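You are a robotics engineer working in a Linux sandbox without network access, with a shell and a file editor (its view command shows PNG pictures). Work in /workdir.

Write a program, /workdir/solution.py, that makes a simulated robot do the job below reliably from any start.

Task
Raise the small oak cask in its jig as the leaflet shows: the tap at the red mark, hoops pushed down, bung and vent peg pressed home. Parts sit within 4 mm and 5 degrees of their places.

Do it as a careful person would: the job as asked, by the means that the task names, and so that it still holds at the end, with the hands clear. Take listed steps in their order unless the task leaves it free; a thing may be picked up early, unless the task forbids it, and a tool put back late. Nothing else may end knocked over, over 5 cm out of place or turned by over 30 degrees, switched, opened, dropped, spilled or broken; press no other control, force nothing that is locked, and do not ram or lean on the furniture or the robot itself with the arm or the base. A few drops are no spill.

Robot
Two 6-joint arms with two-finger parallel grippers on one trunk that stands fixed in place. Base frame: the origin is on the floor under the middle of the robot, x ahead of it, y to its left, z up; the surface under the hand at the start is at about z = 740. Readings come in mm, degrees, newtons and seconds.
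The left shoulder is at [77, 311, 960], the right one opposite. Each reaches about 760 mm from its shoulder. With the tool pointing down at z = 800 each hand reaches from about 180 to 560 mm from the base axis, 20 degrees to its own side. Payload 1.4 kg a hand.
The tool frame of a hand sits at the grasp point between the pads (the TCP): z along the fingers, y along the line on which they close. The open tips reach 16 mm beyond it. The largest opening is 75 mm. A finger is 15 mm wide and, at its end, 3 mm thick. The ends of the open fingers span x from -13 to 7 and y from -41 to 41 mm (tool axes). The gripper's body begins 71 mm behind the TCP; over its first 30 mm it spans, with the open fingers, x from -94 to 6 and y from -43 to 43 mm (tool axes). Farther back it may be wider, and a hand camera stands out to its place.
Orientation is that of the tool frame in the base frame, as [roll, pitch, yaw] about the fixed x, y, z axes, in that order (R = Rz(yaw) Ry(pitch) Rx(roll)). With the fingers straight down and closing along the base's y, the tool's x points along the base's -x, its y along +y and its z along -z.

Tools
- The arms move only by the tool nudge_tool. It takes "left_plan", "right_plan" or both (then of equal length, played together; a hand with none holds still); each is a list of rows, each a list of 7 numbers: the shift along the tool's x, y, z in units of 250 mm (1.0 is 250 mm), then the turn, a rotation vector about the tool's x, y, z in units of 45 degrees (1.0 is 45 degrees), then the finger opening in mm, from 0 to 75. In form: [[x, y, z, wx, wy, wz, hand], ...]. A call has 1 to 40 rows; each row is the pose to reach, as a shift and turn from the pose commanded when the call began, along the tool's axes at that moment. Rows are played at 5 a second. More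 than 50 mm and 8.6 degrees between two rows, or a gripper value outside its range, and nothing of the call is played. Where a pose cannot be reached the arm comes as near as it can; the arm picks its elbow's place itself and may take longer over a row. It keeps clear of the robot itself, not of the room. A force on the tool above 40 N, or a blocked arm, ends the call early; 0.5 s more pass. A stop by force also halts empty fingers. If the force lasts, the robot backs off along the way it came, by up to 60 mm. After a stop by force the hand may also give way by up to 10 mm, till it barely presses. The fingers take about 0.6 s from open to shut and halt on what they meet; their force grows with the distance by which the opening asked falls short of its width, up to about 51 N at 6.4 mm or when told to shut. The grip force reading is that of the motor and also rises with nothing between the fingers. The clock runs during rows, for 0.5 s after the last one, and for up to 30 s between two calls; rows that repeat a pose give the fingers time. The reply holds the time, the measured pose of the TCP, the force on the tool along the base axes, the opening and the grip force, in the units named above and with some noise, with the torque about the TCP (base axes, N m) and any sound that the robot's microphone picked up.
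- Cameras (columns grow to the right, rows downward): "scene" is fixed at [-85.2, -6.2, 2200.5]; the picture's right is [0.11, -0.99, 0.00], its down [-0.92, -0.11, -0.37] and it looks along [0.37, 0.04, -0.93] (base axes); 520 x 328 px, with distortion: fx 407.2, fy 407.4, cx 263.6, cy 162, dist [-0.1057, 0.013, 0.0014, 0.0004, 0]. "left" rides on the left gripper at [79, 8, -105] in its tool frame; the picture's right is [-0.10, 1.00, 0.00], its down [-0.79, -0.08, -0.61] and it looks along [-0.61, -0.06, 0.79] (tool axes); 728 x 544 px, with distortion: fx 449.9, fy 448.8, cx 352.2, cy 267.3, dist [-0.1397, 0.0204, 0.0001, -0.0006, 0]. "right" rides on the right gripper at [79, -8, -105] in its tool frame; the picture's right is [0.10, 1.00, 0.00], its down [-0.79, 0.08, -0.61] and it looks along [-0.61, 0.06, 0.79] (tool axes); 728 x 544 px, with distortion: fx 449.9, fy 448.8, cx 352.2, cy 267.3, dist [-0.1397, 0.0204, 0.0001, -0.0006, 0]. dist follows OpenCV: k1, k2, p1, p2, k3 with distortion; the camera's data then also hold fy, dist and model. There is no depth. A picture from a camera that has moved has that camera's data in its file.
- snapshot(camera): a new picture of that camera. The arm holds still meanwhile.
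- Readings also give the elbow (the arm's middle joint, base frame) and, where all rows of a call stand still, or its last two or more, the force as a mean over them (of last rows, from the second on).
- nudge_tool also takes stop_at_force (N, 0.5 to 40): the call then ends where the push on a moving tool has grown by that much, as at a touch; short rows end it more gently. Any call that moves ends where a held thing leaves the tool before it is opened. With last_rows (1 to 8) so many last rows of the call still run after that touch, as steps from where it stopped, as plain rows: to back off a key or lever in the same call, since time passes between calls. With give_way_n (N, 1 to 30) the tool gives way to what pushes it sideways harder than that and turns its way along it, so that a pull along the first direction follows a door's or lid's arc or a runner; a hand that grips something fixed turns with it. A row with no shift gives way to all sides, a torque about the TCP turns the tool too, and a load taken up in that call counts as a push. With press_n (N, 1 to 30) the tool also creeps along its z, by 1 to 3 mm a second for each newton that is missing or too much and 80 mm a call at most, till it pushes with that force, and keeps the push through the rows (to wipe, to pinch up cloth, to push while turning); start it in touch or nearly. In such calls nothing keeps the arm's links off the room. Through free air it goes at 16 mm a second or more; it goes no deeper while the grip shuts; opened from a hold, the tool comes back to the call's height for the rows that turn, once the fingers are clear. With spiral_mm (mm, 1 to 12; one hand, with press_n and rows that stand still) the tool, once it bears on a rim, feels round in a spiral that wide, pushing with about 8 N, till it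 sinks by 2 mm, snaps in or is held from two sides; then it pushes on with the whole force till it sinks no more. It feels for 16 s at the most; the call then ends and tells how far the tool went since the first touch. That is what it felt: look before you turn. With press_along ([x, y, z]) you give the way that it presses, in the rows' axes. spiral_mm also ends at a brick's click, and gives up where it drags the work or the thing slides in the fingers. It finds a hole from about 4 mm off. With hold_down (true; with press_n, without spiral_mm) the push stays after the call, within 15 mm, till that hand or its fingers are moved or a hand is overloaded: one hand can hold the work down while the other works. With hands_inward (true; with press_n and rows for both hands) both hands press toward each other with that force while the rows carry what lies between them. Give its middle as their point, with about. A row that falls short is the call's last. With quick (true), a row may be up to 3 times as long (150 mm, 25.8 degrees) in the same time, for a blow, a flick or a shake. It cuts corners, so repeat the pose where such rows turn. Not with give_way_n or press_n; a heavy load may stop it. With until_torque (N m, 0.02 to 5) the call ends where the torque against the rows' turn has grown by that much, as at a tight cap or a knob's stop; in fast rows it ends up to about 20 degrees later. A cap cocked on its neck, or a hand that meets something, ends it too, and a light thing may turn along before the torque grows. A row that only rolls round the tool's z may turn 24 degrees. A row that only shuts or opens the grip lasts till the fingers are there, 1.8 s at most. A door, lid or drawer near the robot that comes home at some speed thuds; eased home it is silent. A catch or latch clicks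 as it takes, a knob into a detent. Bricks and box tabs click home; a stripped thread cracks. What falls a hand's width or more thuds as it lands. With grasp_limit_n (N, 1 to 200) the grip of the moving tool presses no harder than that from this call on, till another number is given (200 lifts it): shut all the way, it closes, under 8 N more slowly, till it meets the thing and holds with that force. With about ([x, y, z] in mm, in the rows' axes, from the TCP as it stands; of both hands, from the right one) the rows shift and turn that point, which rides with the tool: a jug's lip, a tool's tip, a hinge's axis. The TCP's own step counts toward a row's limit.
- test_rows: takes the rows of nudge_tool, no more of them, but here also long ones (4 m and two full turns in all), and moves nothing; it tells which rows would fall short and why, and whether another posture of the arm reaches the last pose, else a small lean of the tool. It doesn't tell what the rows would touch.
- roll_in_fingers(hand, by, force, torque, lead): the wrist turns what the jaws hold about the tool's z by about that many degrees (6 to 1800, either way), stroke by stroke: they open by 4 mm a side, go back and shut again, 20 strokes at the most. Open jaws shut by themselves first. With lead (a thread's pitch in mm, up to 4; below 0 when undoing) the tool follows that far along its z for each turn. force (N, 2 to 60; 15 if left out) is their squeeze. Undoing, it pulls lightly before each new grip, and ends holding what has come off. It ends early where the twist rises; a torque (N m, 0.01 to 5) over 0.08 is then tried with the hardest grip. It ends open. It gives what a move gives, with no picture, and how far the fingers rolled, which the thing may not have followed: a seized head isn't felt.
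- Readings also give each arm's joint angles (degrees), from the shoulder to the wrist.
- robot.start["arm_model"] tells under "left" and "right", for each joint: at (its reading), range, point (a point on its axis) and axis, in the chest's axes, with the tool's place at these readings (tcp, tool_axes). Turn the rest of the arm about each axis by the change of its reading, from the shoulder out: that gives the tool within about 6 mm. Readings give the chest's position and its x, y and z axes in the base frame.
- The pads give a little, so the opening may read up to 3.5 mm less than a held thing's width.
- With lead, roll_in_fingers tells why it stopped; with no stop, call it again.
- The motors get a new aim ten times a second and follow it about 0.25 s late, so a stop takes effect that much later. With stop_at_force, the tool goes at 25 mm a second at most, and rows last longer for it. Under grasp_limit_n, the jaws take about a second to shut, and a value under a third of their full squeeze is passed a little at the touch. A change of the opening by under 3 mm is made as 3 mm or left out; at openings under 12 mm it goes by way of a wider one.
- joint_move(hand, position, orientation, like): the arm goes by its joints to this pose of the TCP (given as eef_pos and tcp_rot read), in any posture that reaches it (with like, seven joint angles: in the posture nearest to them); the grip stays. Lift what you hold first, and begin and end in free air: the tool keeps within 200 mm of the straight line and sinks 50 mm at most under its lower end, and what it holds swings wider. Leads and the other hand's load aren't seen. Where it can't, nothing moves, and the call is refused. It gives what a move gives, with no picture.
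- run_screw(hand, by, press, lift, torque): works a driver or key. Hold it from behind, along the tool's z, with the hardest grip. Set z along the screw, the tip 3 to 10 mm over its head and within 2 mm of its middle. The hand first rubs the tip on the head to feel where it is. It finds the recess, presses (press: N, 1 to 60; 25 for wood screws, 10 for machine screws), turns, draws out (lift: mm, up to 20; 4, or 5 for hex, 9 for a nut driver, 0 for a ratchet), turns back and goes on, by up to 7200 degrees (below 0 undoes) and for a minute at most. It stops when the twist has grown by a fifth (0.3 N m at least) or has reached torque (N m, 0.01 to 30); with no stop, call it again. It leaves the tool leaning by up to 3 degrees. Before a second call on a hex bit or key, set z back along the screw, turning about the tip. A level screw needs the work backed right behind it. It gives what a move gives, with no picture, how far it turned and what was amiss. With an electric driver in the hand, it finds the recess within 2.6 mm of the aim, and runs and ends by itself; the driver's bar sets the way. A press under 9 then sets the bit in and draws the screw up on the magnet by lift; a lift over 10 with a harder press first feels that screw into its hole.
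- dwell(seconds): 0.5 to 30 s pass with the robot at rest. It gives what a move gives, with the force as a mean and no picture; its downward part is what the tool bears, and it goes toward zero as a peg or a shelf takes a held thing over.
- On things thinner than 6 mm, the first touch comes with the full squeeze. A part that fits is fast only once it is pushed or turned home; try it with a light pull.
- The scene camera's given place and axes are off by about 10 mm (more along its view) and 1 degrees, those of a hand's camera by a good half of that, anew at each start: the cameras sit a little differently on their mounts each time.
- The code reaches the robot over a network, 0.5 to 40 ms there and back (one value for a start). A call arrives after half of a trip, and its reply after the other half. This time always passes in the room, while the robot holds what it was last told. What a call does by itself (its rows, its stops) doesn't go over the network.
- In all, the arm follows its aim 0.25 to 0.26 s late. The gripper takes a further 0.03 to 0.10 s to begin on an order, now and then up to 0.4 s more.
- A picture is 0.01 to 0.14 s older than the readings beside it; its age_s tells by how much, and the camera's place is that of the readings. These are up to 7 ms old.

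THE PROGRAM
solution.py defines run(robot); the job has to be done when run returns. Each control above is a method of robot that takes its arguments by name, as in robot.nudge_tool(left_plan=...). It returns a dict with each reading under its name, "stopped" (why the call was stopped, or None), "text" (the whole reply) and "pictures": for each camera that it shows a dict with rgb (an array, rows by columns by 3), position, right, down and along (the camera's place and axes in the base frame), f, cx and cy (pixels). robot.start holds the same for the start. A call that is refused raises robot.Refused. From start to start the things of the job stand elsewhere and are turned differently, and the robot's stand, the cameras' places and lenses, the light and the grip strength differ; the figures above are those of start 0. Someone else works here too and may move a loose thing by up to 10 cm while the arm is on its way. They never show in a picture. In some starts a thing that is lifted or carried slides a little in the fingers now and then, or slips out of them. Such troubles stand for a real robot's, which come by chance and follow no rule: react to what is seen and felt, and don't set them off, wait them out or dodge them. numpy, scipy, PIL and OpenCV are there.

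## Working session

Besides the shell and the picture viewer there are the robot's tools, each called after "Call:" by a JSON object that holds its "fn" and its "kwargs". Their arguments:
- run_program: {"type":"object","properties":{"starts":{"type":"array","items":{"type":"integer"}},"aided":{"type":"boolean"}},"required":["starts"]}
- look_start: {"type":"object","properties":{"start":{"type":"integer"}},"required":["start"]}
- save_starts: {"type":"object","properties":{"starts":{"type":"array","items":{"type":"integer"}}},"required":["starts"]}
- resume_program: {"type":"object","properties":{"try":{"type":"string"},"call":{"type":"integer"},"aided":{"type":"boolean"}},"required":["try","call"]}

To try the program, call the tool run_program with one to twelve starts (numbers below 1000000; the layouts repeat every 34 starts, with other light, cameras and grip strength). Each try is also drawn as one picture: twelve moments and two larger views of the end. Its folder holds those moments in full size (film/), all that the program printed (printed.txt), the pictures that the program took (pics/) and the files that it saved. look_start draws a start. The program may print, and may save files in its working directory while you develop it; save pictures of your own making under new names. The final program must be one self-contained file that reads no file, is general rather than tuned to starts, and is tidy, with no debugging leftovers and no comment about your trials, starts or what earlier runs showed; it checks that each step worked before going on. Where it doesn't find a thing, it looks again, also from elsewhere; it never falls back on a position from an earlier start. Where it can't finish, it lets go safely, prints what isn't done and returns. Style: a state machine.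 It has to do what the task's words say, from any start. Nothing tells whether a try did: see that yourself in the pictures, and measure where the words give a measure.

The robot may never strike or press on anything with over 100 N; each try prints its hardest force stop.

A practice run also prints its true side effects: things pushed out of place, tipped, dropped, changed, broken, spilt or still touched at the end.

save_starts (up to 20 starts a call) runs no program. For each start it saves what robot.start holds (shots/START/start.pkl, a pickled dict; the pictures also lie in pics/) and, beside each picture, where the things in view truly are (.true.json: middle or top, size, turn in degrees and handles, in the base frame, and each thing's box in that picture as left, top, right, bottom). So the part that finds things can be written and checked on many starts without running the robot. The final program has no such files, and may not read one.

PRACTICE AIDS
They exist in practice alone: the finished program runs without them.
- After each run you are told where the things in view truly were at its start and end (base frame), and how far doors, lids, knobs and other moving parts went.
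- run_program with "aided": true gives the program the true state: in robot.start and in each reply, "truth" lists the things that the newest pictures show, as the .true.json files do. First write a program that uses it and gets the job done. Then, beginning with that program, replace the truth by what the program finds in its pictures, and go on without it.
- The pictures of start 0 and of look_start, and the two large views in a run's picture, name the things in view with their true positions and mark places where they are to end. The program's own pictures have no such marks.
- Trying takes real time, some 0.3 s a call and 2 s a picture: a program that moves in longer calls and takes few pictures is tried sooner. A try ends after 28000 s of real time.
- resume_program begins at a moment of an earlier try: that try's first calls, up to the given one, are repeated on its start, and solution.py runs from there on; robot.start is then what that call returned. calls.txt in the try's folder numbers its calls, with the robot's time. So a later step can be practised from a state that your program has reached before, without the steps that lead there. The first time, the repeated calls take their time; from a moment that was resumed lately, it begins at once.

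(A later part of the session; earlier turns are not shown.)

```bash
cd /workdir; ls dev dev/src; wc -l dev/src/*; cat dev/src/87_top.py
```

```text
dev:
ba1.py
ba2.py
ba3.py
ba4.py
bafinger.py
build.py
ck.py
core.py
dbg.py
dims.py
e1.py
e2.py
e3.py
e4.py
ed.py
edge0.py
errm.py
errm2.py
exp1.py
exp10.py
exp11.py
exp12.py
exp13.py
exp14.py
exp15.py
exp16.py
exp17.py
exp18.py
exp2.py
exp3.py
exp4.py
exp5.py
exp6.py
exp7.py
exp8.py
exp9.py
f1.py
f2.py
f3.py
fake.py
final_v12.py
h_bottom.py
jigs.pkl
job.py
lay.py
lg.sh
lib0.py
mem.sh
off.py
probe.py
pv.py
shapes0.py
sheet.py
show.py
src
src_v1
src_v10
src_v11
src_v12
src_v2
src_v3
src_v4
src_v5
src_v6
src_v7
src_v8
src_v9
st.sh
surv.py
t1.py
t10.py
t11.py
t12.py
t13.py
t14.py
t15.py
t16.py
t17.py
t18.py
t19.py
t2.py
t20.py
t21.py
t22.py
t23.py
t24.py
t25.py
t26.py
t27.py
t28.py
t29.py
t3.py
t30.py
t31.py
t32.py
t33.py
t34.py
t35.py
t36.py
t37.py
t38.py
t39.py
t4.py
t40.py
t41.py
t42.py
t43.py
t44.py
t45.py
t46.py
t5.py
t50.py
t51.py
t52.py
t53.py
t54.py
t55.py
t56.py
t57.py
t58.py
t59.py
t6.py
t60.py
t61.py
t62.py
t63.py
t64.py
t65.py
t66.py
t67.py
t68.py
t69.py
t7.py
t70.py
t71.py
t72.py
t73.py
t74.py
t8.py
t9.py
tc1.pkl
tc2.pkl
tc3.pkl
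top.py
vis0.py
world.py
x1.py

dev/src:
10_geom.py
20_kin.py
30_shape.py
35_parts.py
36_parts.py
40_sight.py
50_arm.py
60_cell.py
65_find.py
67_survey.py
70_grasp.py
75_plan.py
80_handle.py
82_fetch.py
85_steps.py
87_top.py
89_search.py
90_job.py
   116 dev/src/10_geom.py
   139 dev/src/20_kin.py
   159 dev/src/30_shape.py
    23 dev/src/35_parts.py
    51 dev/src/36_parts.py
   300 dev/src/40_sight.py
   326 dev/src/50_arm.py
   179 dev/src/60_cell.py
   122 dev/src/65_find.py
    66 dev/src/67_survey.py
   228 dev/src/70_grasp.py
   139 dev/src/75_plan.py
   237 dev/src/80_handle.py
   146 dev/src/82_fetch.py
   110 dev/src/85_steps.py
   225 dev/src/87_top.py
   108 dev/src/89_search.py
   177 dev/src/90_job.py
  2851 total


# ---------------------------------------------------------------- the top of the cask

def leaning(cell, slots, angles):
    return cell.bodies["jig"].pose @ SLOTS[slots] @ shift(*FOOT) @ turn(1, angles) @ shift(*-FOOT)


def view_cask(cell, marks, elevation):
    """A picture of some points of the cask (jig frame), by the nearest free arm that can take it; aligned with the jig."""
    jig = cell.bodies["jig"]
    for arm in sorted(cell.arms.values(), key=lambda arm: norm(arm.tool()[:2, 3] - jig.pose[:2, 3])):
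        if not arm.held and watch(cell, arm, apply(jig.pose, np.r_[marks, ring(110, 14, 4, 45)]), elevation=elevation):
            return align(cell, cell.look(arm), footing(cell), apply(jig.pose, marks.mean(0)))
    raise Trouble("no camera can get a view of the cask")


def rim_lines(cell, view):
    """For each slot, the outward lean at which the bright line of a stave's rim shows best, and how clearly it does."""
    angles, (a, r) = np.arange(-2, 8, 0.2), grid(np.radians(np.linspace(-13, 13, 7)), [58.8, 54.3, 63.8])
    rims = apply(leaning(cell, np.arange(10)[:, None], angles), np.c_[r * np.cos(a), r * np.sin(a), 150 + 0 * r])
    pixels, shown = view.shows(rims.reshape(-1, len(r), 3))
    light, shown = [each.reshape(10, len(angles), 7, 3) for each in (sample(view.light()[1], pixels).mean(-1), shown)]
    ridge = np.sort((light[..., 0] - light[..., 1:].max(-1)) * shown.all(-1), -1)[..., -4]
    return np.maximum(angles[ridge.argmax(1)], 0), ridge.max(1)


def measure_leans(cell):
    """Gives the staves in the jig the leans that their rims show. Returns those whose rims are not to be seen."""
    unseen = {slot_of(cell, stave): stave for stave in cell.staves() if stave.stand is cell.bodies["jig"]}
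    for elevation in ((45, 85), (65, 88), (30, 48)):
        if unseen:
            with suppress(Trouble):
                marks = apply(SLOTS[list(unseen)], ring(72, 152, 24)[[-1, 1]]).reshape(-1, 3)
                leans, clarity = rim_lines(cell, view_cask(cell, marks, elevation))
                for slot in set(np.flatnonzero(clarity > 0.2)) & set(unseen):
                    unseen.pop(slot).pose = leaning(cell, slot, leans[slot])
    return list(unseen.values())


def crown(cell):
    """What stands at the top of the cask, as marks for the cameras."""
    marks = [body for body in cell.group(cell.bodies["jig"]) if body.pose[2, 3] > TABLE + 100]
    return marks if cell.bodies["head"] in marks else marks + cell.staves()


def hover(cell, move, anchors):
    """Lines the held part up just above where it enters the cask. Returns that pose, and the arms that watch."""
    arm, body, other = move.arm, move.body, cell.other(move.arm)
    target = bring(cell, move, entries(cell, body))
    marks = apply(target, np.r_[ring(body.shape.half[0] + 2, 1, 8), ring(body.shape.half[0] + 2, 12, 8)])
    planned = [arm.q, arm.calibration.solve(raised(target, -10) @ inv(arm.grip))[0]]
    eyes = [other] * watch(cell, other, marks, [body], planned, arm.tool()[:3, 1], (25, 65)) + [arm]
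    sight_held(cell, arm, eyes, anchors, 2.0)
    steer(arm, raised(target, 13), within=2.0, tries=2)
    if not sight_held(cell, arm, eyes, anchors, 0.8):
        raise Trouble(f"the {body.name} is not seen in the fingers")
    return target, eyes


def work_in(arm, target, azimuth, steps):
    """Takes the held part through steps that shift and tip it toward an azimuth.

    A step gives the shift, the height, the tip that lowers that side, and the forces toward that side and down;
    without forces it goes through free air. Returns the height that the part has got to.
    """
    side = turn(2, azimuth - heading(target[:, 0]))[:3, 0]
    for out, z, tip, *forces in steps:
        at = tipped(target, azimuth, out, z, tip)
        if forces:
            bear(arm, at, forces[0] * side - forces[1] * UP)
        else:
            steer(arm, at, within=max(z / 2, 2.5), tries=2)
    return offset(target, arm.held)[2]


def lift_off(cell, arm, target, eyes, anchors):
    """Takes the held part back up after it has failed to go in, and looks at it anew."""
    work_in(arm, target, 0, [(0, max(offset(target, arm.held)[2], -8), 0), (0, 13, 0)])
    sight_held(cell, arm, eyes, anchors)


def hoop_heights(cell, view, hoop):
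    """Heights above the jig of a hoop's lower edge along the side that faces a camera, where its colour shows."""
    jig, radius = cell.bodies["jig"].pose, hoop.shape.half[0]
    heights = SEATS[hoop.name] + np.arange(-12, 66 if hoop.shape is COPPER else 30, 0.5)
    a, z = grid(np.radians(heading(apply(inv(jig), view.pose[:3, 3])) + np.linspace(-48, 48, 25)), heights)
    pixels, shown = view.shows(apply(jig, np.c_[radius * np.cos(a), radius * np.sin(a), z]).reshape(25, -1, 3))
    contrast = (TONES[hoop.shape.tubes[0][4]] - TONES[KIND["oak"]]) * [0, 1, 1]
    metal = sample(view.light()[1], pixels) @ TO_TONES @ contrast / (contrast @ contrast)
    step = ndimage.convolve1d(metal, np.repeat([0.1, -0.1], 10), mode="nearest") * ndimage.minimum_filter1d(shown, 21)
    step = step.reshape(5, 5, -1).mean(1)
    return heights[step.argmax(1)][step.max(1) > 0.3]


def check_hoop(cell, hoop):
    """Makes sure by sight that a hoop is down on its seat."""
    hoop.pose = cell.bodies["jig"].pose @ shift(0, 0, SEATS[hoop.name])
    for elevation in ((15, 40), (45, 60)):
        heights = hoop_heights(cell, view_cask(cell, ring(75, SEATS[hoop.name] + 8, 12), elevation), hoop)
        if len(heights) > 1 and abs(np.median(heights) - SEATS[hoop.name]) < 3.5:
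            return
    raise Trouble(f"the {hoop.name} is not seen on its seat")


def check_seated(cell, body, eyes, anchors):
    """Makes sure by sight that the head, the bung or the peg is home."""
    seat = body.pose = cell.bodies["jig"].pose @ shift(0, 0, SEATS[body.name])
    if not seen(locate(cell, [cell.look(eye) for eye in eyes], anchors, body, [1, 1, 2, 1, 1, 0.01]), 0.5) or not is_home(cell, body):
        raise Trouble(f"the {body.name} is not seen on its seat")
    body.pose = seat


def ways_down(cell, arm):
    """Azimuths and depths at which to lower the copper hoop past the staves' ledges: by the fingers, or aslant.

    The tap draws its stave outward, so that side is avoided.
    """
    jig = cell.bodies["jig"].pose
    fingers = heading(arm.tool()[:3, 3] - jig[:3, 3])
    from_tap = wrap(fingers - heading(-jig[:, 0]))
    ways = [(fingers, 27), (fingers + np.copysign(70, from_tap), 24)]
    return ways if abs(from_tap) > 55 else ways[::-1]


def fit_copper_hoop(cell, move):
    """Hooks the hoop over the staves that lean out, draws it across the others and works it down."""
    arm, hoop, anchors = move.arm, move.body, footing(cell)
    target, eyes = hover(cell, move, anchors)
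    azimuth, hooked, drawn = plan_hooking(cell)
    work_in(arm, raised(target, hooked), azimuth, [(0, 13, 8), (0, 1, 8)])
    over = work_in(arm, raised(target, drawn), azimuth, [(-1.5, 0, 8, 0, 0), (-1.5, -6, 2.5, 0, 0.2), (-1.5, -15, 0, 0, 0.3)]) < -6.5
    for side, depth in ways_down(cell, arm) if over else ():
        work_in(arm, target, side, [(3, 6 - depth, 2, 0, 0.3), (2, -depth, 6, 0, 0.5)])
        sight_held(cell, arm, eyes[:1], anchors)
        if apply(inv(target) @ hoop.pose, ring(68, 0, 24))[:, 2].min() < -25:
            break
    else:
        lift_off(cell, arm, target, eyes, anchors)
        raise Trouble("the copper hoop has not gone over the staves")
    let_go(arm, move.pinch)
    stand_upright(cell)
    check_hoop(cell, hoop)


def fit_top_hoop(cell, move):
    """Hooks the hoop over the rim across from the fingers, and pushes it down."""
    arm, anchors = move.arm, crown(cell)
    target, eyes = hover(cell, move, anchors)
    across = heading(target[:3, 3] - arm.tool()[:3, 3])
    steps = [(5, 13, 5), (5, 1.5, 5), (0, -0.5, 5, -0.6, 0.1), (0, -4, 1.5, -0.5, 0.7), (0, -8, 0, 0, 0.7)]
    for aside in (0, 60, -60):
        if work_in(arm, target, across + aside, steps) < -4.5:
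            break
        lift_off(cell, arm, target, eyes, anchors)
    else:
        raise Trouble("the top hoop has not gone over the rim")
    let_go(arm, move.pinch)
    check_hoop(cell, move.body)


def set_head(cell, move):
    """Dips one edge of the head inside the rim, slides it up to the staves and presses it down level."""
    arm, anchors = move.arm, crown(cell)
    target, eyes = hover(cell, move, anchors)
    near = heading(arm.kinematics.base - target[:3, 3])
    steps = [(-5, 10, 5), (-5, 0, 5, 0, 0.2), (0, -2, 5, 0.7, 0.2), (0, -4, 1.5, 0.6, 0.8), (0, -12, 0, 0, 1.5)]
    for aside in (0, 120, -120):
        if work_in(arm, target, near + aside, steps) < -4.5:
            break
        lift_off(cell, arm, target, eyes, anchors)
    else:
        raise Trouble("the head has not gone inside the rim")
    work_in(arm, target, 0, [(0, -12, 0, 0, 3), (0, -12, 0, 0, 0.5)])
    let_go(arm, move.pinch)
    check_seated(cell, move.body, eyes, anchors)


def in_hole(cell, body):
    """Whether a body is the bung or the peg and stands in its hole, pressed home or not."""
    if body.shape not in (BUNG, PEG):
        return False
    error = offset(cell.bodies["jig"].pose @ shift(0, 0, SEATS[body.name]), body)
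    return norm(error[:2]) < 12 and -9 < error[2] < 10.5 and tilt(body.pose) < 18


def insert_plug(cell, move):
    """Feels the bung or the peg into its hole. One that was picked up lying is let go, to be taken anew from above."""
    arm, plug, anchors = move.arm, move.body, crown(cell)
    target, eyes = hover(cell, move, anchors)
    for _ in range(4):
        steer(arm, raised(target, 5))
        sight_held(cell, arm, eyes, anchors, 0.5)
        steer(arm, raised(target, 4))
        bear(arm, raised(target, -2), -0.8 * UP)
        for radius in (2.5, 5):
            if offset(target, plug)[2] > -2.5:
                stir(arm, raised(target, -2), radius, 0.8)
        bear(arm, raised(target, -3), -4 * UP)
        if offset(target, plug)[2] > -6:
            arm.thrust(raised(target, -4) @ inv(arm.grip), -15 * UP, arm.grip[:3, 3])
        if cell.snapped or offset(target, plug)[2] < -5:
            break
        lift_off(cell, arm, target, eyes, anchors)
    else:
        raise Trouble(f"the {plug.name} has not found its hole")
    if move.pinch is not PINCHES[plug.shape]:
        let_go(arm, move.pinch)


def press_home(cell, move):
    """Presses the held bung or peg ever harder, until it is heard to snap in; failing that, looks at how deep it sits."""
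    arm, plug, jig = move.arm, move.body, cell.bodies["jig"]
    seat = jig.pose @ shift(0, 0, SEATS[plug.name]) @ turn(2, heading((inv(jig.pose) @ plug.pose)[:, 0]))
    arm.shut(move.pinch.width)
    for force in (15, 24, 31, 40):
        if arm.held and in_hole(cell, plug) and not cell.snapped:
            arm.thrust(raised(seat, 2) @ inv(arm.grip), -force * UP, arm.grip[:3, 3])
    if not cell.snapped and not in_hole(cell, plug):
        raise Trouble(f"the {plug.name} has left its hole under the push")
    arm.take(None)
    plug.pose, plug.stand = seat, jig if cell.snapped else None
    let_go(arm, move.pinch)
    if not cell.snapped:
        check_seated(cell, plug, [arm], crown(cell))
```

```bash
cd /workdir; cat dev/src/89_search.py dev/src/90_job.py
```

```text
# ---------------------------------------------------------------- finding a lost part

SEATED, FLAT, PROPPED = [1.5, 1.5, 1.5, 1, 1, 2], [5, 5, 1, 1, 1, 6], [5, 5, 6, 7, 7, 6]


def follow_stand(cell, views, stand):
    """Checks that a rack or the tray is where it was, or finds where it has been moved with all that sits in it."""
    seats = {body: inv(stand.pose) @ body.pose for body in cell.group(stand)}

    def put(at):
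        for body, seat in seats.items():
            body.pose = at @ seat

    moved = candidates(views, stand.shape, heading(stand.pose[:, 0]) + np.arange(-60, 61, 4), stand.pose[:2, 3], (130, 130), 4)
    trials = [(0, stand.pose)]
    for at in [stand.pose] + [at for at, _ in moved]:
        put(at)
        result = refine(cell, views, stand, [4, 4, 0.3, 0.08, 0.08, 3], [body for body in seats if body is not stand])
        trials.append((seen(result) * (result.share + np.mean(result.riders)), stand.pose))
    put(max(trials, key=lambda trial: trial[0])[1])
    cell.refound = stand


def fallen(views, body, middle, reach, count):
    """Guesses at where a part lies, on the table or propped on something low, each with its doubt."""
    guesses = []
    for roll, pitch in FALLEN.get(body.shape, [(0, 0)]):
        rest = resting(body.shape, roll, pitch)
        yaws, turns = (range(0, 180, 6), [0, 180]) if pitch else ([0], range(0, 180, 36) if body.shape is BOTTOM else [0])
        for at, _ in candidates(views, body.shape, yaws, middle[:2], reach, count, rest):
            for each in at @ inv(rest) @ turn(2, turns) @ rest:
                guesses += [(each, FLAT), (raised(each, 7), PROPPED)]
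    return guesses


def recognise(cell, views, body, likely, guesses, favourite=None):
    """Gives a part the pose that fits best, starting from likely poses and mere guesses. Returns whether it is seen."""
    best, least = None, 0.0
    starts = [(at, sigma, True) for at in likely for sigma in (SEATED, PROPPED)] + [(*guess, False) for guess in guesses]
    with cell.without(body):
        for at, sigma, is_likely in starts:
            trial = Body(body.name, body.shape, at)
            result = refine(cell, views, trial, sigma, pivot=inv(at) @ shift(*trial.centre()))
            merit = result.overall - 0.03 * (sigma is PROPPED) + 0.1 * (at is favourite and sigma is SEATED)
            astray = apply(trial.pose, body.shape.corners)[:, 2].min() < TABLE - 5 or off_table(trial.centre())
            known = any(norm(other.centre() - trial.centre()) < 6 for other in cell.bodies.values())
            afloat = cell.gaps(apply(trial.pose, body.shape.skin()), 0.0) > 8
            clash = not is_likely and clearance(cell, trial, trial.pose[None])[0] < -min(6, body.shape.half.max() / 7)
            if seen(result) and result.overall > 0.55 and merit > least and not (astray or known or afloat or clash):
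                best, least = trial.pose, merit
    body.pose = body.pose if best is None else best
    return best is not None


def look_over(cell, spots):
    """Pictures of some spots from above."""
    views = []
    for arm in sorted(cell.arms.values(), key=lambda arm: -arm.tool()[2, 3]):
        cell.park(arm)
    with cell.wary():
        for arm in cell.arms.values():
            views += filter(None, (look_down(cell, arm, spot) for spot in spots if cell.nearest(spot) is arm))
            cell.park(arm)
    return views


def mask_likes(cell, views, body):
    """Covers in some views the known things that look like a part."""
    shapes = STAVE, TAP_STAVE, body.shape, *(RACK, TRAY, BOTTOM, HEAD) * (body.shape is PEG)
    likes = [other for other in cell.bodies.values() if other is not body and other.shape in shapes]
    for view in views:
        view.cover(apply(other.pose, other.shape.corners) for other in likes)


def look_closely(cell, body):
    """Pictures of a part from two sides."""
    arm, views = cell.nearest(body.centre()), []
    for along in 3 * ring(1, 0, 4, heading(body.centre() - arm.kinematics.base) + 45)[:2]:
        if watch(cell, arm, apply(body.pose, body.shape.skin()[:16]), [body], along=along, elevation=(35, 65)):
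            views.append(cell.look(arm))
    return views


def search(cell, body, stand, origin):
    """Finds a part again: where it was last, back at its origin or in its berth, moved along with its stand, or fallen."""
    middle, earlier, views = body.centre(), [body.pose], []
    if stand is None and body.berth:
        earlier.append(origin)
        stand, origin = body.berth[0], body.berth[0].pose @ body.berth[1]
    rounds = [(middle + ring(80, 0, 3), (middle, (200, 200))), (middle + ring(220, 0, 6, 30), (middle, (380, 380))),
              ([np.array(spot) for sweep in SWEEPS for spots in sweep.values() for spot in spots], WHOLE_TABLE)]
    for spots, region in rounds:
        body.pose, body.stand = origin, stand
        views += look_over(cell, spots)
        if stand not in (None, cell.bodies["jig"]):
            follow_stand(cell, views, stand)
        origin = body.pose
        mask_likes(cell, views, body)
        if recognise(cell, views, body, [origin, *earlier], fallen(views, body, *region, 3), origin):
            if norm(body.centre() - apply(origin, body.shape.middle)) < 6 and tilt(inv(origin) @ body.pose) < 6:
                return
            body.stand = None
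            views += look_closely(cell, body)
            if recognise(cell, views, body, [body.pose], fallen(views, body, body.centre(), (30, 30), 1)):
                return
    raise Trouble(f"the {body.name} cannot be found")


# ---------------------------------------------------------------- the job

PLACERS = {"first iron hoop": lay_in_jig, "bottom": lay_in_jig, "copper hoop": fit_copper_hoop,
           "second iron hoop": fit_top_hoop, "head": set_head, "bung": insert_plug, "peg": insert_plug}
PATIENCE = 7


class Job:
    """The state machine. Each state is a method that does one step and returns the next state.

    survey -> choose -> [arrange | hand_over] -> fetch -> place -> [inspect | press] -> choose ... -> finish
    A trouble leads to recover, and from there back to the step, to search, or in the end to give_up.
    """

    def __init__(self, robot):
        self.cell = Cell(robot)
        self.surveyed, self.move, self.origins = False, None, {}
        self.fewest, self.setbacks, self.arranged, self.trouble = np.inf, 0, 0, None

    def run(self, state):
        while state:
            try:
                state = state()
            except Exception as trouble:
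                self.trouble, self.setbacks = trouble, self.setbacks + 1
                print(f"{state.__name__}: {trouble}")
                state = self.recover if self.setbacks < PATIENCE else self.give_up

    def remaining(self):
        """The parts that are not in place yet, in the leaflet's order."""
        parts = [self.cell.bodies[name] for name in SEATS]
        return [part for part in parts[:2] + self.cell.staves() + parts[2:] if part.stand is not self.cell.bodies["jig"]]

    def carrying(self):
        """The move whose arm has the part in its fingers, if any."""
        moves = filter(None, [self.move, self.move and self.move.lifting])
        return next((move for move in moves if move.arm.held), None)

    def survey(self):
        with self.cell.wary():
            survey(self.cell)
        self.surveyed = True
        return self.choose

    def choose(self):
        cell, parts = self.cell, self.remaining()
        self.move, self.origins, cell.snapped = None, {}, False
        if len(parts) < self.fewest:
            self.fewest, self.setbacks, self.arranged = len(parts), 0, 0
        if not parts:
            return self.finish
        self.move = plan_move(cell, parts[0], entries(cell, parts[0])) if parts[0].name in SEATS else plan_stave(cell)
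        if self.move is None:
            raise Trouble(f"no arm can put the {parts[0].name} in its place")
        body = self.move.body
        self.origins[body] = body.stand, body.pose
        if not ready(self.move.lifting or self.move):
            return self.arrange
        if in_hole(cell, body):
            return self.press
        return self.hand_over if self.move.lifting else self.fetch

    def arrange(self):
        """Turns, shifts or shoves a part that cannot be taken as it lies."""
        cell, body = self.cell, self.move.body
        self.arranged += 1
        if self.arranged > 2 * PATIENCE:
            raise Trouble(f"the {body.name} cannot be brought within reach")
        turning = body.shape is BOTTOM and plan_turn(cell, body, entries(cell, body))
        if turning:
            square_up(cell, turning)
            return self.choose
        shifting = plan_shift(cell, self.move.lifting or self.move)
        if shifting:
            self.move = shifting
            return self.fetch
        if body.centre()[2] < TABLE + 50:
            shove(cell, body)
        return self.search

    def hand_over(self):
        """Has the other arm pick up a lying stave and hold it out upright."""
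        if not self.carrying():
            pick(self.cell, self.move.lifting)
        offer(self.cell, self.move)
        return self.fetch

    def fetch(self):
        pick(self.cell, self.move)
        return self.place

    def place(self):
        cell, body, jig = self.cell, self.move.body, self.cell.bodies["jig"]
        if self.move.spots is not None:
            lay_down(cell, self.move, self.move.spots)
            return self.choose
        if body.name not in SEATS:
            clear, body.stand = stand_in_slot(cell, self.move), jig
            return self.choose if clear and self.remaining()[0].shape is not COPPER else self.inspect
        PLACERS[body.name](cell, self.move)
        if body.shape in (BUNG, PEG):
            return self.press if self.move.arm.held else self.choose
        body.stand = jig
        return self.choose

    def inspect(self):
        """Looks whether all staves in the jig still stand, and how they lean."""
        carrying = self.carrying()
        if carrying:
            self.cell.park(carrying.arm)
        missing = measure_leans(self.cell)
        if not missing:
            return self.place if carrying else self.choose
        if carrying:
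            set_aside(self.cell, carrying)
        self.origins = {stave: (stave.stand, stave.pose) for stave in missing}
        return self.search

    def press(self):
        if not self.move.arm.held:
            grasp(self.cell, self.move)
        press_home(self.cell, self.move)
        self.move.body.stand = self.cell.bodies["jig"]
        return self.choose

    def recover(self):
        """Lifts the hands clear and decides where to go on. A plug in its hole stays there, as it would lift the head."""
        if not self.surveyed:
            return self.survey
        for arm in self.cell.arms.values():
            if arm.held and in_hole(self.cell, arm.held):
                let_go(arm, self.move.pinch)
            back_off(arm)
        carrying = self.carrying()
        if carrying is None:
            return self.choose if self.cell.snapped and self.move.body.stand else self.search
        if self.setbacks % 3 == 0:
            set_aside(self.cell, carrying)
            return self.search
        if carrying is not self.move:
            return self.hand_over
        return self.inspect if carrying.body.shape is COPPER else self.place

    def search(self):
        """Finds the parts that may have left the origins noted for them."""
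        for body, origin in list(self.origins.items()):
            last = body.pose
            try:
                search(self.cell, body, *origin)
            except Exception:
                body.pose, body.stand = last, None
                raise
            if is_home(self.cell, body) and not in_hole(self.cell, body):
                body.stand = self.cell.bodies["jig"]
            del self.origins[body]
        return self.choose

    def finish(self):
        """Takes both hands clear of the work."""
        for arm in sorted(self.cell.arms.values(), key=lambda arm: -arm.tool()[2, 3]):
            with suppress(Exception):
                self.cell.park(arm)

    def give_up(self):
        if self.carrying():
            with suppress(Exception):
                set_aside(self.cell, self.carrying())
        undone = ", ".join(part.name for part in self.remaining()) if self.surveyed else "all parts"
        print(f"Giving up: {self.trouble}. Not in place: {undone}.")
        return self.finish


def run(robot):
    job = Job(robot)
    job.run(job.survey)
```

```bash
cd /workdir; wc -l runs/056_start135/calls.txt; grep -n snapshot runs/056_start135/calls.txt | awk '{print $0}' | cut -c1-80 | sed -n 1,400p | tr '\n' ';' | cut -c1-9000; ls runs/056_start135/film
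```

```text
1063 runs/056_start135/calls.txt
5:5 14.6 s snapshot;8:8 18.7 s snapshot;11:11 22.0 s snapshot;14:14 24.9 s snapshot;17:17 33.2 s snapshot;20:20 39.5 s snapshot;23:23 45.3 s snapshot;26:26 55.4 s snapshot;30:30 69.1 s snapshot;33:33 77.5 s snapshot;37:37 90.5 s snapshot;40:40 95.3 s snapshot;43:43 100.4 s snapshot;46:46 104.9 s snapshot;49:49 109.6 s snapshot;52:52 115.9 s snapshot;56:56 127.8 s snapshot;59:59 135.5 s snapshot;63:63 164.2 s snapshot;66:66 168.8 s snapshot;73:73 183.0 s snapshot;78:78 192.8 s snapshot;88:88 214.5 s snapshot;91:91 222.4 s snapshot;94:94 226.5 s snapshot;100:100 237.3 s snapshot;103:103 243.4 s snapshot;108:108 252.9 s snapshot;118:118 272.7 s snapshot;121:121 281.2 s snapshot;124:124 286.7 s snapshot;129:129 302.8 s snapshot;133:133 316.0 s snapshot;136:136 321.8 s snapshot;140:140 360.9 s snapshot;143:143 366.5 s snapshot;151:151 389.8 s snapshot;153:153 390.9 s snapshot;156:156 395.8 s snapshot;169:169 416.0 s snapshot;172:172 426.4 s snapshot;175:175 431.4 s snapshot;185:185 464.5 s snapshot;187:187 465.6 s snapshot;190:190 470.3 s snapshot;201:201 487.6 s snapshot;206:206 509.8 s snapshot;209:209 514.3 s snapshot;218:218 542.4 s snapshot;220:220 543.5 s snapshot;223:223 548.0 s snapshot;235:235 566.3 s snapshot;239:239 581.9 s snapshot;242:242 586.5 s snapshot;254:254 618.7 s snapshot;256:256 619.8 s snapshot;259:259 625.4 s snapshot;271:271 644.6 s snapshot;275:275 658.5 s snapshot;278:278 663.1 s snapshot;287:287 693.7 s snapshot;289:289 694.8 s snapshot;293:293 702.4 s snapshot;296:296 706.6 s snapshot;309:309 726.8 s snapshot;312:312 737.8 s snapshot;315:315 742.5 s snapshot;322:322 760.2 s snapshot;324:324 761.3 s snapshot;328:328 769.3 s snapshot;342:342 791.3 s snapshot;345:345 799.8 s snapshot;348:348 804.4 s snapshot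;358:358 836.5 s snapshot;360:360 837.6 s snapshot;364:364 845.2 s snapshot;376:376 863.8 s snapshot;379:379 873.6 s snapshot;382:382 878.2 s snapshot;391:391 912.1 s snapshot;393:393 913.2 s snapshot;396:396 918.1 s snapshot;409:409 937.7 s snapshot;412:412 946.5 s snapshot;415:415 950.9 s snapshot;424:424 977.7 s snapshot;426:426 978.8 s snapshot;429:429 984.3 s snapshot;432:432 988.7 s snapshot;443:443 1005.4 s snapshot;447:447 1020.4 s snapshot;450:450 1025.0 s snapshot;460:460 1056.0 s snapshot;462:462 1057.1 s snapshot;465:465 1062.3 s snapshot;477:477 1080.6 s snapshot;480:480 1089.4 s snapshot;483:483 1094.0 s snapshot;491:491 1113.9 s snapshot;493:493 1115.0 s snapshot;496:496 1120.2 s snapshot;508:508 1138.5 s snapshot;511:511 1146.2 s snapshot;514:514 1150.5 s snapshot;521:521 1170.9 s snapshot;523:523 1172.0 s snapshot;526:526 1177.1 s snapshot;529:529 1181.7 s snapshot;541:541 1200.1 s snapshot;544:544 1207.1 s snapshot;546:546 1208.6 s snapshot;549:549 1215.6 s snapshot;552:552 1224.3 s snapshot;555:555 1228.9 s snapshot;564:564 1255.4 s snapshot;566:566 1256.5 s snapshot;570:570 1263.8 s snapshot;572:572 1264.9 s snapshot;581:581 1287.4 s snapshot;588:588 1302.2 s snapshot;591:591 1305.7 s snapshot;596:596 1325.9 s snapshot;599:599 1333.0 s snapshot;602:602 1336.2 s snapshot;609:609 1354.1 s snapshot;612:612 1357.6 s snapshot;615:615 1363.7 s snapshot;619:619 1375.7 s snapshot;622:622 1380.4 s snapshot;625:625 1384.5 s snapshot;631:631 1400.4 s snapshot;634:634 1405.6 s snapshot;637:637 1410.1 s snapshot;640:640 1415.5 s snapshot;643:643 1421.3 s snapshot;646:646 1428.5 s snapshot;649:649 1434.2 s snapshot;652:652 1438.9 s snapshot;655:655 1446.2 s snapshot;658:658 1452.0 s snapshot;662:662 1462.8 s snapshot;665:665 1467.3 s snapshot;668:668 1471.9 s snapshot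;671:671 1476.1 s snapshot;674:674 1482.1 s snapshot;677:677 1486.7 s snapshot;680:680 1490.8 s snapshot;683:683 1494.0 s snapshot;689:689 1515.0 s snapshot;692:692 1522.1 s snapshot;695:695 1525.3 s snapshot;702:702 1542.9 s snapshot;705:705 1546.4 s snapshot;708:708 1552.5 s snapshot;712:712 1564.7 s snapshot;715:715 1569.3 s snapshot;718:718 1573.3 s snapshot;724:724 1588.8 s snapshot;727:727 1593.8 s snapshot;730:730 1598.2 s snapshot;733:733 1603.5 s snapshot;736:736 1609.5 s snapshot;739:739 1616.7 s snapshot;742:742 1622.1 s snapshot;745:745 1627.0 s snapshot;748:748 1634.1 s snapshot;751:751 1639.9 s snapshot;755:755 1650.7 s snapshot;758:758 1655.3 s snapshot;761:761 1659.9 s snapshot;764:764 1664.2 s snapshot;767:767 1670.2 s snapshot;770:770 1674.8 s snapshot;773:773 1678.6 s snapshot;776:776 1681.7 s snapshot;782:782 1701.4 s snapshot;785:785 1708.6 s snapshot;788:788 1711.7 s snapshot;795:795 1729.3 s snapshot;798:798 1732.9 s snapshot;801:801 1738.9 s snapshot;805:805 1751.2 s snapshot;808:808 1755.3 s snapshot;811:811 1759.3 s snapshot;815:815 1775.9 s snapshot;817:817 1777.2 s snapshot;821:821 1796.2 s snapshot;824:824 1800.7 s snapshot;839:839 1843.7 s snapshot;842:842 1850.9 s snapshot;845:845 1855.1 s snapshot;850:850 1870.4 s snapshot;853:853 1876.6 s snapshot;858:858 1895.2 s snapshot;861:861 1901.2 s snapshot;864:864 1904.3 s snapshot;871:871 1928.9 s snapshot;874:874 1936.1 s snapshot;877:877 1939.3 s snapshot;884:884 1964.1 s snapshot;887:887 1971.2 s snapshot;890:890 1974.4 s snapshot;897:897 1998.9 s snapshot;900:900 2006.1 s snapshot;903:903 2009.5 s snapshot;910:910 2034.2 s snapshot;913:913 2041.3 s snapshot;916:916 2044.5 s snapshot;923:923 2069.2 s snapshot;926:926 2076.4 s snapshot;929:929 2079.6 s snapshot;936:936 2104.0 s snapshot;939:939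 2111.2 s snapshot;942:942 2114.6 s snapshot;949:949 2138.9 s snapshot;952:952 2146.1 s snapshot;955:955 2149.3 s snapshot;962:962 2173.7 s snapshot;965:965 2180.9 s snapshot;968:968 2184.1 s snapshot;975:975 2208.4 s snapshot;978:978 2215.6 s snapshot;981:981 2218.8 s snapshot;988:988 2242.8 s snapshot;991:991 2250.1 s snapshot;994:994 2253.2 s snapshot;1001:1001 2277.3 s snapshot;1004:1004 2284.5 s snapshot;1007:1007 2287.7 s snapshot;1014:1014 2311.9 s snapshot;1017:1017 2319.1 s snapshot;1020:1020 2322.4 s snapshot;1027:1027 2346.7 s snapshot;1030:1030 2353.9 s snapshot;1033:1033 2357.1 s snapshot;1040:1040 2378.5 s snapshot;1043:1043 2385.7 s snapshot;1046:1046 2388.8 s snapshot;1053:1053 2410.4 s snapshot;1056:1056 2417.6 s snapshot;1059:1059 2420.8 s snapshot;
00_0s.png
01_64s.png
02_134s.png
03_202s.png
04_315s.png
05_541s.png
06_844s.png
07_1111s.png
08_1375s.png
09_1616s.png
10_1998s.png
11_2435s.png
```

View /workdir/runs/056_start135/film.png

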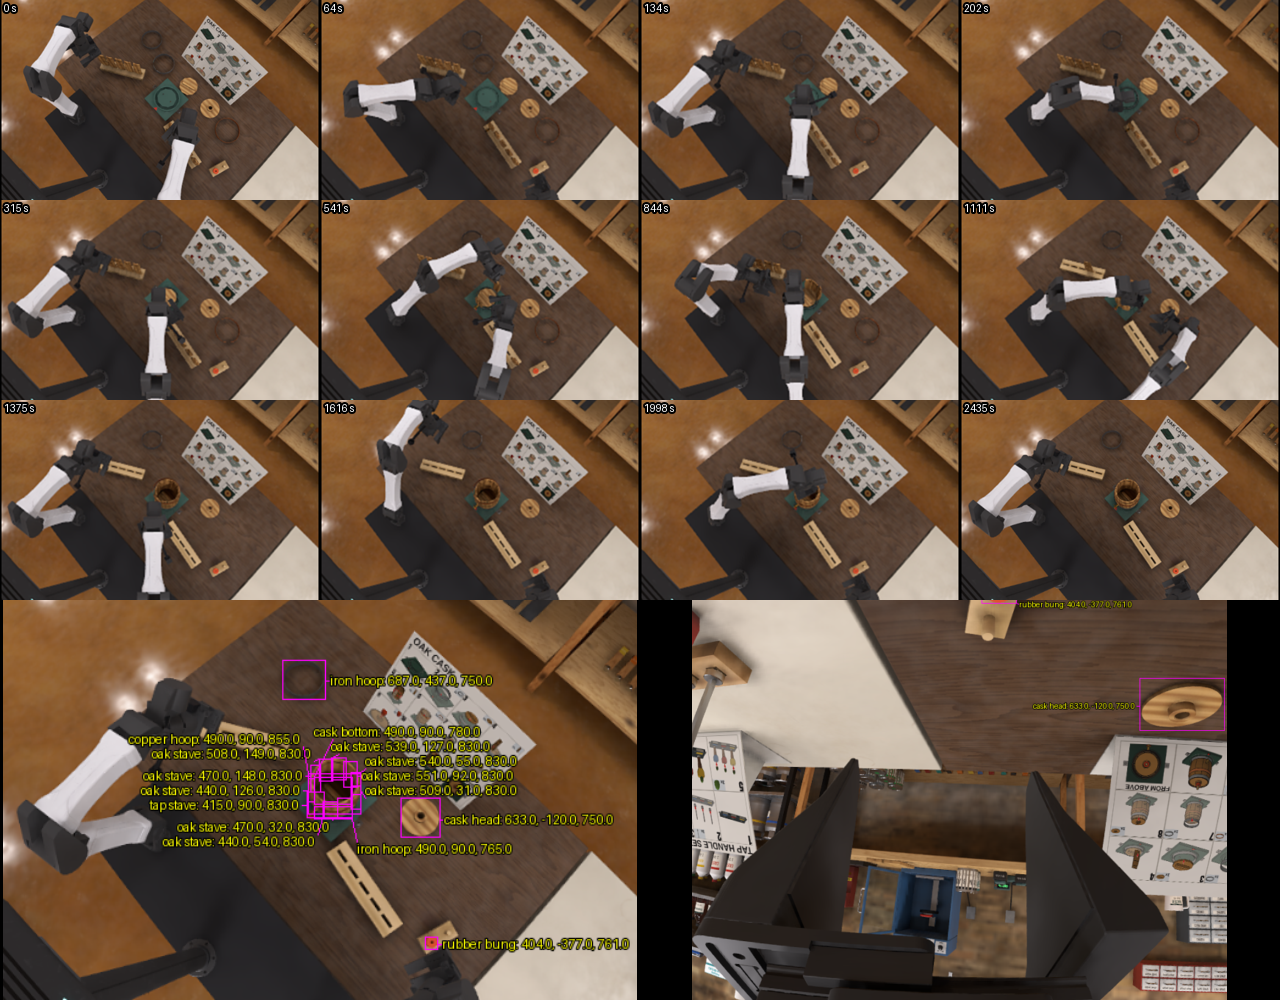

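```bash
cd /workdir; sed -n 560,600p runs/056_start135/calls.txt | cut -c1-150; python - <<'E'
import os,re
fs=sorted([f for f in os.listdir('runs/056_start135/pics') if f.endswith('png')],key=lambda f:int(f.split('_')[0]))
print([f for f in fs if 640<int(f.split('_')[0])<800])
print(len(fs))
E
cat dev/off.py | head -60; cat dev/fake.py | head -60; cat dev/dbg.py
```

```text
560 1241.9 s nudge_tool
561 1248.9 s nudge_tool
562 1254.3 s nudge_tool
563 1255.4 s dwell
564 1255.4 s snapshot
565 1256.5 s dwell
566 1256.5 s snapshot
567 1260.2 s nudge_tool
568 1262.7 s nudge_tool
569 1263.8 s dwell
570 1263.8 s snapshot
571 1264.9 s dwell
572 1264.9 s snapshot
573 1269.2 s nudge_tool
574 1272.2 s nudge_tool
575 1275.9 s nudge_tool
576 1278.9 s nudge_tool
577 1281.8 s nudge_tool
578 1283.7 s nudge_tool
579 1286.3 s nudge_tool
580 1287.3 s dwell
581 1287.4 s snapshot
582 1289.8 s nudge_tool
583 1290.8 s nudge_tool
584 1292.3 s nudge_tool
585 1293.7 s nudge_tool
586 1301.1 s nudge_tool
587 1302.2 s dwell
588 1302.2 s snapshot
589 1304.6 s nudge_tool
590 1305.7 s dwell
591 1305.7 s snapshot
592 1311.0 s nudge_tool
593 1317.6 s nudge_tool
594 1324.8 s nudge_tool
595 1325.8 s dwell
596 1325.9 s snapshot
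597 1332.0 s nudge_tool
598 1333.0 s dwell
599 1333.0 s snapshot
600 1335.1 s nudge_tool
['642_right.png', '645_left.png', '650_left.png', '653_left.png', '656_left.png', '663_left.png', '666_left.png', '669_left.png', '674_right.png', '677_right.png', '680_right.png', '686_left.png', '689_left.png', '692_left.png', '695_left.png', '698_left.png', '701_left.png', '704_left.png', '707_left.png', '710_left.png', '714_left.png', '718_right.png', '721_right.png', '724_right.png', '727_right.png', '730_right.png', '733_right.png', '736_right.png', '739_right.png', '745_left.png', '748_left.png', '751_left.png', '759_left.png', '762_left.png', '765_left.png', '769_right.png', '772_right.png', '775_right.png', '781_left.png', '784_left.png', '787_left.png', '790_left.png', '793_left.png', '797_left.png']
244
from core import *
import glob,os,json,re
SH={k:v for k,v in list(globals().items()) if isinstance(v,Shape)}
def unsh(s):
    if isinstance(s,str): return SH[s]
    o=Shape(); o.planes,o.kinds,o.tubes,o.edges=s[1:5]; o._cover(s[5]); return o
class Run:
    def __init__(s,name):
        s.dir=glob.glob('/workdir/runs/%s*'%name)[0] if not os.path.isdir('/workdir/runs/'+name) else '/workdir/runs/'+name
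        D=pickle.load(open(s.dir+'/fits.pkl','rb')); s.fits,s.log=D[:2]
        s.files=sorted([f for f in glob.glob(s.dir+'/pics/*.png') if not os.path.basename(f).startswith('000')],key=lambda f:int(os.path.basename(f).split('_')[0]))
        s.snaps=[int(l.split()[0]) for l in open(s.dir+'/calls.txt') if 'snapshot' in l]
        ks=[v[0]['k'] for r in s.fits for v in r['views'] if 'k' in v[0]]; s.skip=len(s.files)-1-max(ks) if ks and 'RESUME' in open(s.dir+('/log.txt' if os.path.exists(s.dir+'/log.txt') else '/printed.txt')).read(300) else 0
        if len(D)>2: s.skip=len(s.files)-D[2]
        s.start=int(s.dir.split('start')[-1].split('_')[0])
    def rgb(s,meta):
        n,c=meta['id'].split('_'); n=int(n)
        f=s.dir+'/pics/000_%s.png'%c if n==0 else s.files[meta['k']+s.skip if 'k' in meta else s.snaps.index(n)]
        return cv2.imread(f)[:,:,::-1].copy()
    def view(s,meta,at,hand): 
        v=View(dict(meta,rgb=s.rgb(meta)),at,hand); v.meta=meta; return v
    def survey(s):
        V,jig,cal=s.log[0]; st=pickle.load(open('/workdir/shots/%d/start.pkl'%(s.start%34),'rb')); cell=Cell(SimpleNamespace(start=st))
        for h,a in cell.arms.items(): a.calibration.values,a.calibration.sightings,a.calibration.mounts=cal[h]
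        cell.add('jig',JIG,jig); out=[]
        for meta,at,hand,q,bl in V:
            v=s.view(meta,at,hand); v.q=q; v.fingers=hand_shape(75); v.blockers=[Body(n,unsh(x),p) for n,x,p in bl]; v.cover(cell.own_hand(v)); out.append(v)
        return cell,out
    def show(s,k,scale=1,crop=None,after=True):
        r=s.fits[k]; B=[Body(n,unsh(x),p1 if after else p0) for n,x,p0,p1 in r['B']]; out=[]
        for (meta,at,hand,sc),at1 in zip(r['views'],r['after']):
            v=s.view(meta,at1 if after else at,hand); im=overlay(v,[B[i] for i in r['bodies']],[B[i] for i in sc],scale,crop)
            cv2.putText(im:=np.ascontiguousarray(im),'#%d %s'%(k,meta['id']),(4,34),0,0.55,(0,255,255),1,cv2.LINE_AA); out.append(im)
        return out
def refit(r,k,sig=None,pre=None):
    rec=r.fits[k]; B=[Body(n,unsh(x),p0.copy()) for n,x,p0,p1 in rec['B']]; V=[]; SC={}
    for meta,at,hand,sc in rec['views']:
        v=r.view(meta,at.copy(),hand); V.append(v); SC[v]=[B[i] for i in sc]
    get=lambda key:V[key[1]] if key[0]=='v' else B[key[1]]
    L=[];C=[]
    for j,(keys,sigma,frame,co) in enumerate(rec['loose']):
        t=get(keys[0]); p=inv(t.pose)@frame
        if j==0 and pre is not None: t.pose=t.pose@pre
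        l=Loose(t,sig if sig is not None and j==0 else sigma,p,[get(x) for x in keys[1:]]); L.append(l)
        if co: C.append(l)
    res=fit(V,[B[i] for i in rec['bodies']],lambda v:SC[v],L,C); return res,L,B,V,SC
"""dry run: a robot that follows its commands exactly; no pictures"""
import world as W, core, sys, numpy as np, time
from core import *
G=core.__dict__
class Fake:
    def __init__(s,cell): s.cell=cell; s.clock=0; s.start=cell.robot.start
def send(self,commands,opening=None,**o):
    if opening is not None: self.opening=float(np.clip(opening,0,75))
    self.command=np.array(commands[-1]); self.q=self.command-self.sag; self.cell.robot.clock+=0.5+0.2*len(commands)
    self.width=self.opening if self.opening>1 else getattr(self,'expect',0); self.carry()
Arm.shut=lambda s,w,o=0,squeeze=200:s.send([s.command]*5,o)
G["PEEK"]=lambda *a:None
Arm.send=send; Arm.deflection=lambda s,f,p,q:np.zeros(6)
from collections import defaultdict
def look(cell,arm): cell.robot.clock+=1.2; return SimpleNamespace(astray=False)
Cell.look=look
G['locate']=lambda *a,**k:True
G['align']=lambda *a,**k:None
_bear=G['bear']
G['bear']=lambda arm,t,f,*a,**k:_bear(arm,raised(t,-3*(f[0]<0)),f,*a,**k)
_pick=G['pick']
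def pick(cell,m): m.arm.expect=m.pinch.width; _pick(cell,m)
G['pick']=pick
def world(i):
    cell=W.world(i); cell.robot=Fake(cell)
    for a in cell.arms.values(): a.command=a.q.copy()
    for o,n in (('iron 1','first iron hoop'),('iron 2','second iron hoop'),('copper','copper hoop')):
        cell.bodies[n]=cell.bodies.pop(o); cell.bodies[n].name=n
    for n in ('bung','peg'): cell.bodies[n].stand=cell.bodies['tray']
    return cell
if __name__=='__main__':
  for i in map(int,sys.argv[1:]):
    cell=world(i); jig=cell.bodies['jig']; B=cell.bodies; t=time.time(); out=[]
    B['first iron hoop'].pose=jig.pose@shift(0,0,15); B['bottom'].pose=jig.pose@shift(0,0,29)@turn(2,90); B['bottom'].stand=B['first iron hoop'].stand=jig
    try:
        while any(s.stand is not jig for s in cell.staves()):
            m=StavePlanner(cell).first_move(); out.append('%s%s%d>%d'%(m.arm.hand[0],'fst'[STAVE_PINCHES.index(m.pinch)],np.degrees(np.arccos(-m.grasp[2,2])).round(),m.slot))
            pick(cell,m); stand_in_slot(cell,m.arm,m.pinch,m.slot)
    except Trouble as e: out.append('FAIL '+str(e))
    print(i,' '.join(out),round(cell.robot.clock),round(time.time()-t),flush=True)
# ---- practice only
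import pickle as _pk, time as _tm, sys as _sys, traceback as _tb
np.set_printoptions(precision=1,suppress=True,linewidth=200)
DBG=SimpleNamespace(snaps=0,calls=0,fits=[],truth={},t0=_tm.time(),clock=0,log=[])
SHAPES={k:v for k,v in list(globals().items()) if isinstance(v,Shape)}
_LOG=open('log.txt','w')
def P(*a):
    print('[%d %ds %ds]'%(DBG.calls,DBG.clock,_tm.process_time()),*[('%.2f'%x if isinstance(x,(float,np.floating)) else x) for x in a],file=_LOG,flush=True)
class Rec:
    def __init__(s,r): s._r=r; s.start=r.start; s.Refused=r.Refused; [p.__setitem__('id','000_'+c) for c,p in (r.start.get('pictures') or {}).items()]; DBG.truth=r.start.get('truth',[])
    def __getattr__(s,n):
        f=getattr(s._r,n)
        def g(**k):
            r=f(**k); DBG.calls+=1; DBG.clock=r.get('clock',DBG.clock)
            for c,p in (r.get('pictures') or {}).items(): p['id']='%03d_%s'%(DBG.calls,c); p['k']=DBG.snaps; DBG.snaps+=1
            if r.get('truth'): DBG.truth=r['truth']
            if r.get('stopped') or any(w in r['text'] for w in ('short','heard')): P('REPLY',n,r.get('stopped'),[l for l in r['text'].split('\n') if 'short' in l or not l.startswith(('left','right','chest','clock','stop'))])
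            if 'clock' in r and 'left_eef_pos' in r: DBG.last=r
            return r
        return g
_vinit=View.__init__
def _vi(s,picture,at,hand=None):
    _vinit(s,picture,at,hand); s.meta={k:v for k,v in picture.items() if k!='rgb'}
View.__init__=_vi
def _sh(sh):
    for k,v in SHAPES.items():
        if v is sh: return k
    return ('raw',sh.planes,sh.kinds,sh.tubes,sh.edges,sh.corners)
_fit=fit
def fit(views,bodies,scene,loose,coarse=()):
    ids={}; B=[]
    def ref(b):
        if b not in ids: ids[b]=len(B); B.append([b,b.pose.copy()])
        return ids[b]
    rec=dict(call=DBG.calls,by=_sys._getframe(1).f_code.co_name,views=[(v.meta,v.pose.copy(),v.hand,[ref(b) for b in scene(v)]) for v in views],bodies=[ref(b) for b in bodies])
    key=lambda t:('v',views.index(t)) if isinstance(t,View) else ('b',ref(t))
    rec['loose']=[([key(t) for t in l.seats if not isinstance(t,View) or t in views],l.sigma,l.frame,l in coarse) for l in loose]
    r=_fit(views,bodies,scene,loose,coarse)
    rec['B']=[(b.name,_sh(b.shape),p,b.pose.copy()) for b,p in B]; rec['after']=[v.pose.copy() for v in views]; rec['res']=[vars(r[b]) for b in bodies]
    DBG.fits.append(rec)
    if rec['by'] not in QUIET: P(' fit#%d'%(len(DBG.fits)-1),rec['by'],[v.meta['id'] for v in views][:3],' '.join('%s %.2f/%.2f/%d'%(b.name,r[b].share,r[b].faint,r[b].count) for b in bodies if r[b].count),*[l.state*l.sigma for l in loose[:4]])
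    return r
QUIET={'sight_fingers','sight_jig','refine'}
def guarded(f):
    def run(robot):
        try: f(Rec(robot))
        except BaseException as e: _tb.print_exc(file=_LOG); _LOG.flush(); print('CRASH',repr(e))
        _pk.dump((DBG.fits,DBG.log,DBG.snaps),open('fits.pkl','wb'))
    return run
import io as _io, glob as _gl
def _glob_ids():
    G={k:v for k,v in globals().items() if isinstance(v,(Shape,Pinch,type)) and not k.startswith('_') and getattr(v,'__module__',None)==Shape.__module__}
    G.update({'PIN%d'%i:p for i,p in enumerate(PINCHES.values())}); G.update({'LIE%d'%i:p[0] for i,p in enumerate(LYING_PINCHES.values()) if i>1}); return G
def ckpt(tag,obj,robot):
    G={id(v):k for k,v in _glob_ids().items()}
    class K(_pk.Pickler):
        def persistent_id(s,o): return 'ROBOT' if o is robot else G.get(id(o))
    f=_io.BytesIO(); K(f).dump(obj)
    key=(round(DBG.last['clock'],1),tuple(np.round(DBG.last['left_eef_pos'],1)),tuple(np.round(DBG.last['right_eef_pos'],1)))
    _pk.dump((key,DBG.calls,f.getvalue()),open('ckpt_%04d.pkl'%DBG.calls,'wb')); P('CKPT',tag)
def restore(robot):
    st=robot.start
    if not st.get('clock'): return None
    G=_glob_ids(); best=None
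    for f in _gl.glob('/workdir/runs/*/ckpt_*.pkl'):
        key,calls,data=_pk.load(open(f,'rb')); d=abs(key[0]-st['clock'])/20+norm(np.subtract(key[1],st['left_eef_pos']))+norm(np.subtract(key[2],st['right_eef_pos']))
        if best is None or d<best[0]: best=(d,f,calls,data)
    class U(_pk.Unpickler):
        def persistent_load(s,k): return robot if k=='ROBOT' else G[k]
    DBG.calls=best[2]; DBG.last=st; P('RESUME',best[1],best[0]); return U(_io.BytesIO(best[3])).load()
def truth(name,near=None):
    T=[t for t in DBG.truth if name in t['name']]
    return T if near is None else min(T,key=lambda t:norm(np.subtract(t['centre'],near)),default=None)
def ut(T): return untwist(T)

def _wrap(name,after):
    f=globals()[name]
    def g(*a,**k):
        r=f(*a,**k); after(r,*a,**k); return r
    globals()[name]=g
_off=offset
def _rel(b):
    c=DBG.cell; J=c.bodies['jig'].pose
    if b.shape in (STAVE,TAP_STAVE):
        k=int(norm(apply(J@SLOTS,[FOOT])[:,0]-apply(b.pose,FOOT)).argmin()); return k,_off(J@SLOTS[k],b,FOOT),ut(inv(J@SLOTS[k])@b.pose)[3:]
    T=inv(J)@b.pose; return T[:3,3],np.degrees(T[:2,2]),round(float(heading(T[:,0])),1)
_wrap('bear',lambda r,arm,target,force,point=(0,0,0),*a,**k: P('  bear',np.array(force,float),'->',*_rel(arm.held),'w',arm.width))
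_wrap('steer',lambda r,arm,target,point=(0,0,0),*a,**k: P('  steer',_off(target,arm.held,point)))
_wrap('locate',lambda r,cell,views,anchors,body,*a,**k: P('  locate',body.name,r and '%.2f/%.2f/%d'%(r.share,r.faint,r.count),*(_rel(body) if norm(body.pose[:2,3]-cell.bodies['jig'].pose[:2,3])<60 else ())))
_wrap('reach_for',lambda r,cell,m: P('  reached',m.body.name,m.arm.hand,'lean %d'%np.degrees(np.arccos(-m.grasp[2,2])).round(),'skew %d'%untwist(m.grasp@inv(m.hold))[5].round(),'err',apply(m.arm.tool(),[0,0,12])-apply(m.body.pose@m.grasp,[0,0,12])))
_wrap('pick',lambda r,cell,m: P('  picked',m.body.name,m.arm.hand,'w',m.arm.width,'q',m.arm.q))
_wrap('watch',lambda r,cell,arm,points,*a,**k: P('  watch from',(arm.tool()@arm.calibration.mount())[:3,3]-points.mean(0)))
_ease=Arm.ease
def _e(s,T,step=4.0,force=None,point=(0,0,0),fade=8,tremor=1.8):
    q0=s.q.copy(); _ease(s,T,step,force,point,fade,tremor)
    DBG.log.append(('ease',DBG.calls,s.hand,q0,s.solve(np.reshape(T,(-1,4,4))[-1])[0],s.q.copy(),s.command.copy(),s.held and s.held.name,force,fade,tremor,s.sag.copy(),s.force.copy()))
Arm.ease=_e
_play=Arm.play
def _p(s,Q):
    A=np.r_[[s.q],Q]; lead=s.lead(Q[-1]).copy(); _play(s,Q); DBG.log.append(('play',s.hand,A[-4:],s.q.copy(),lead,s.held and s.held.name))
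Arm.play=_p
```

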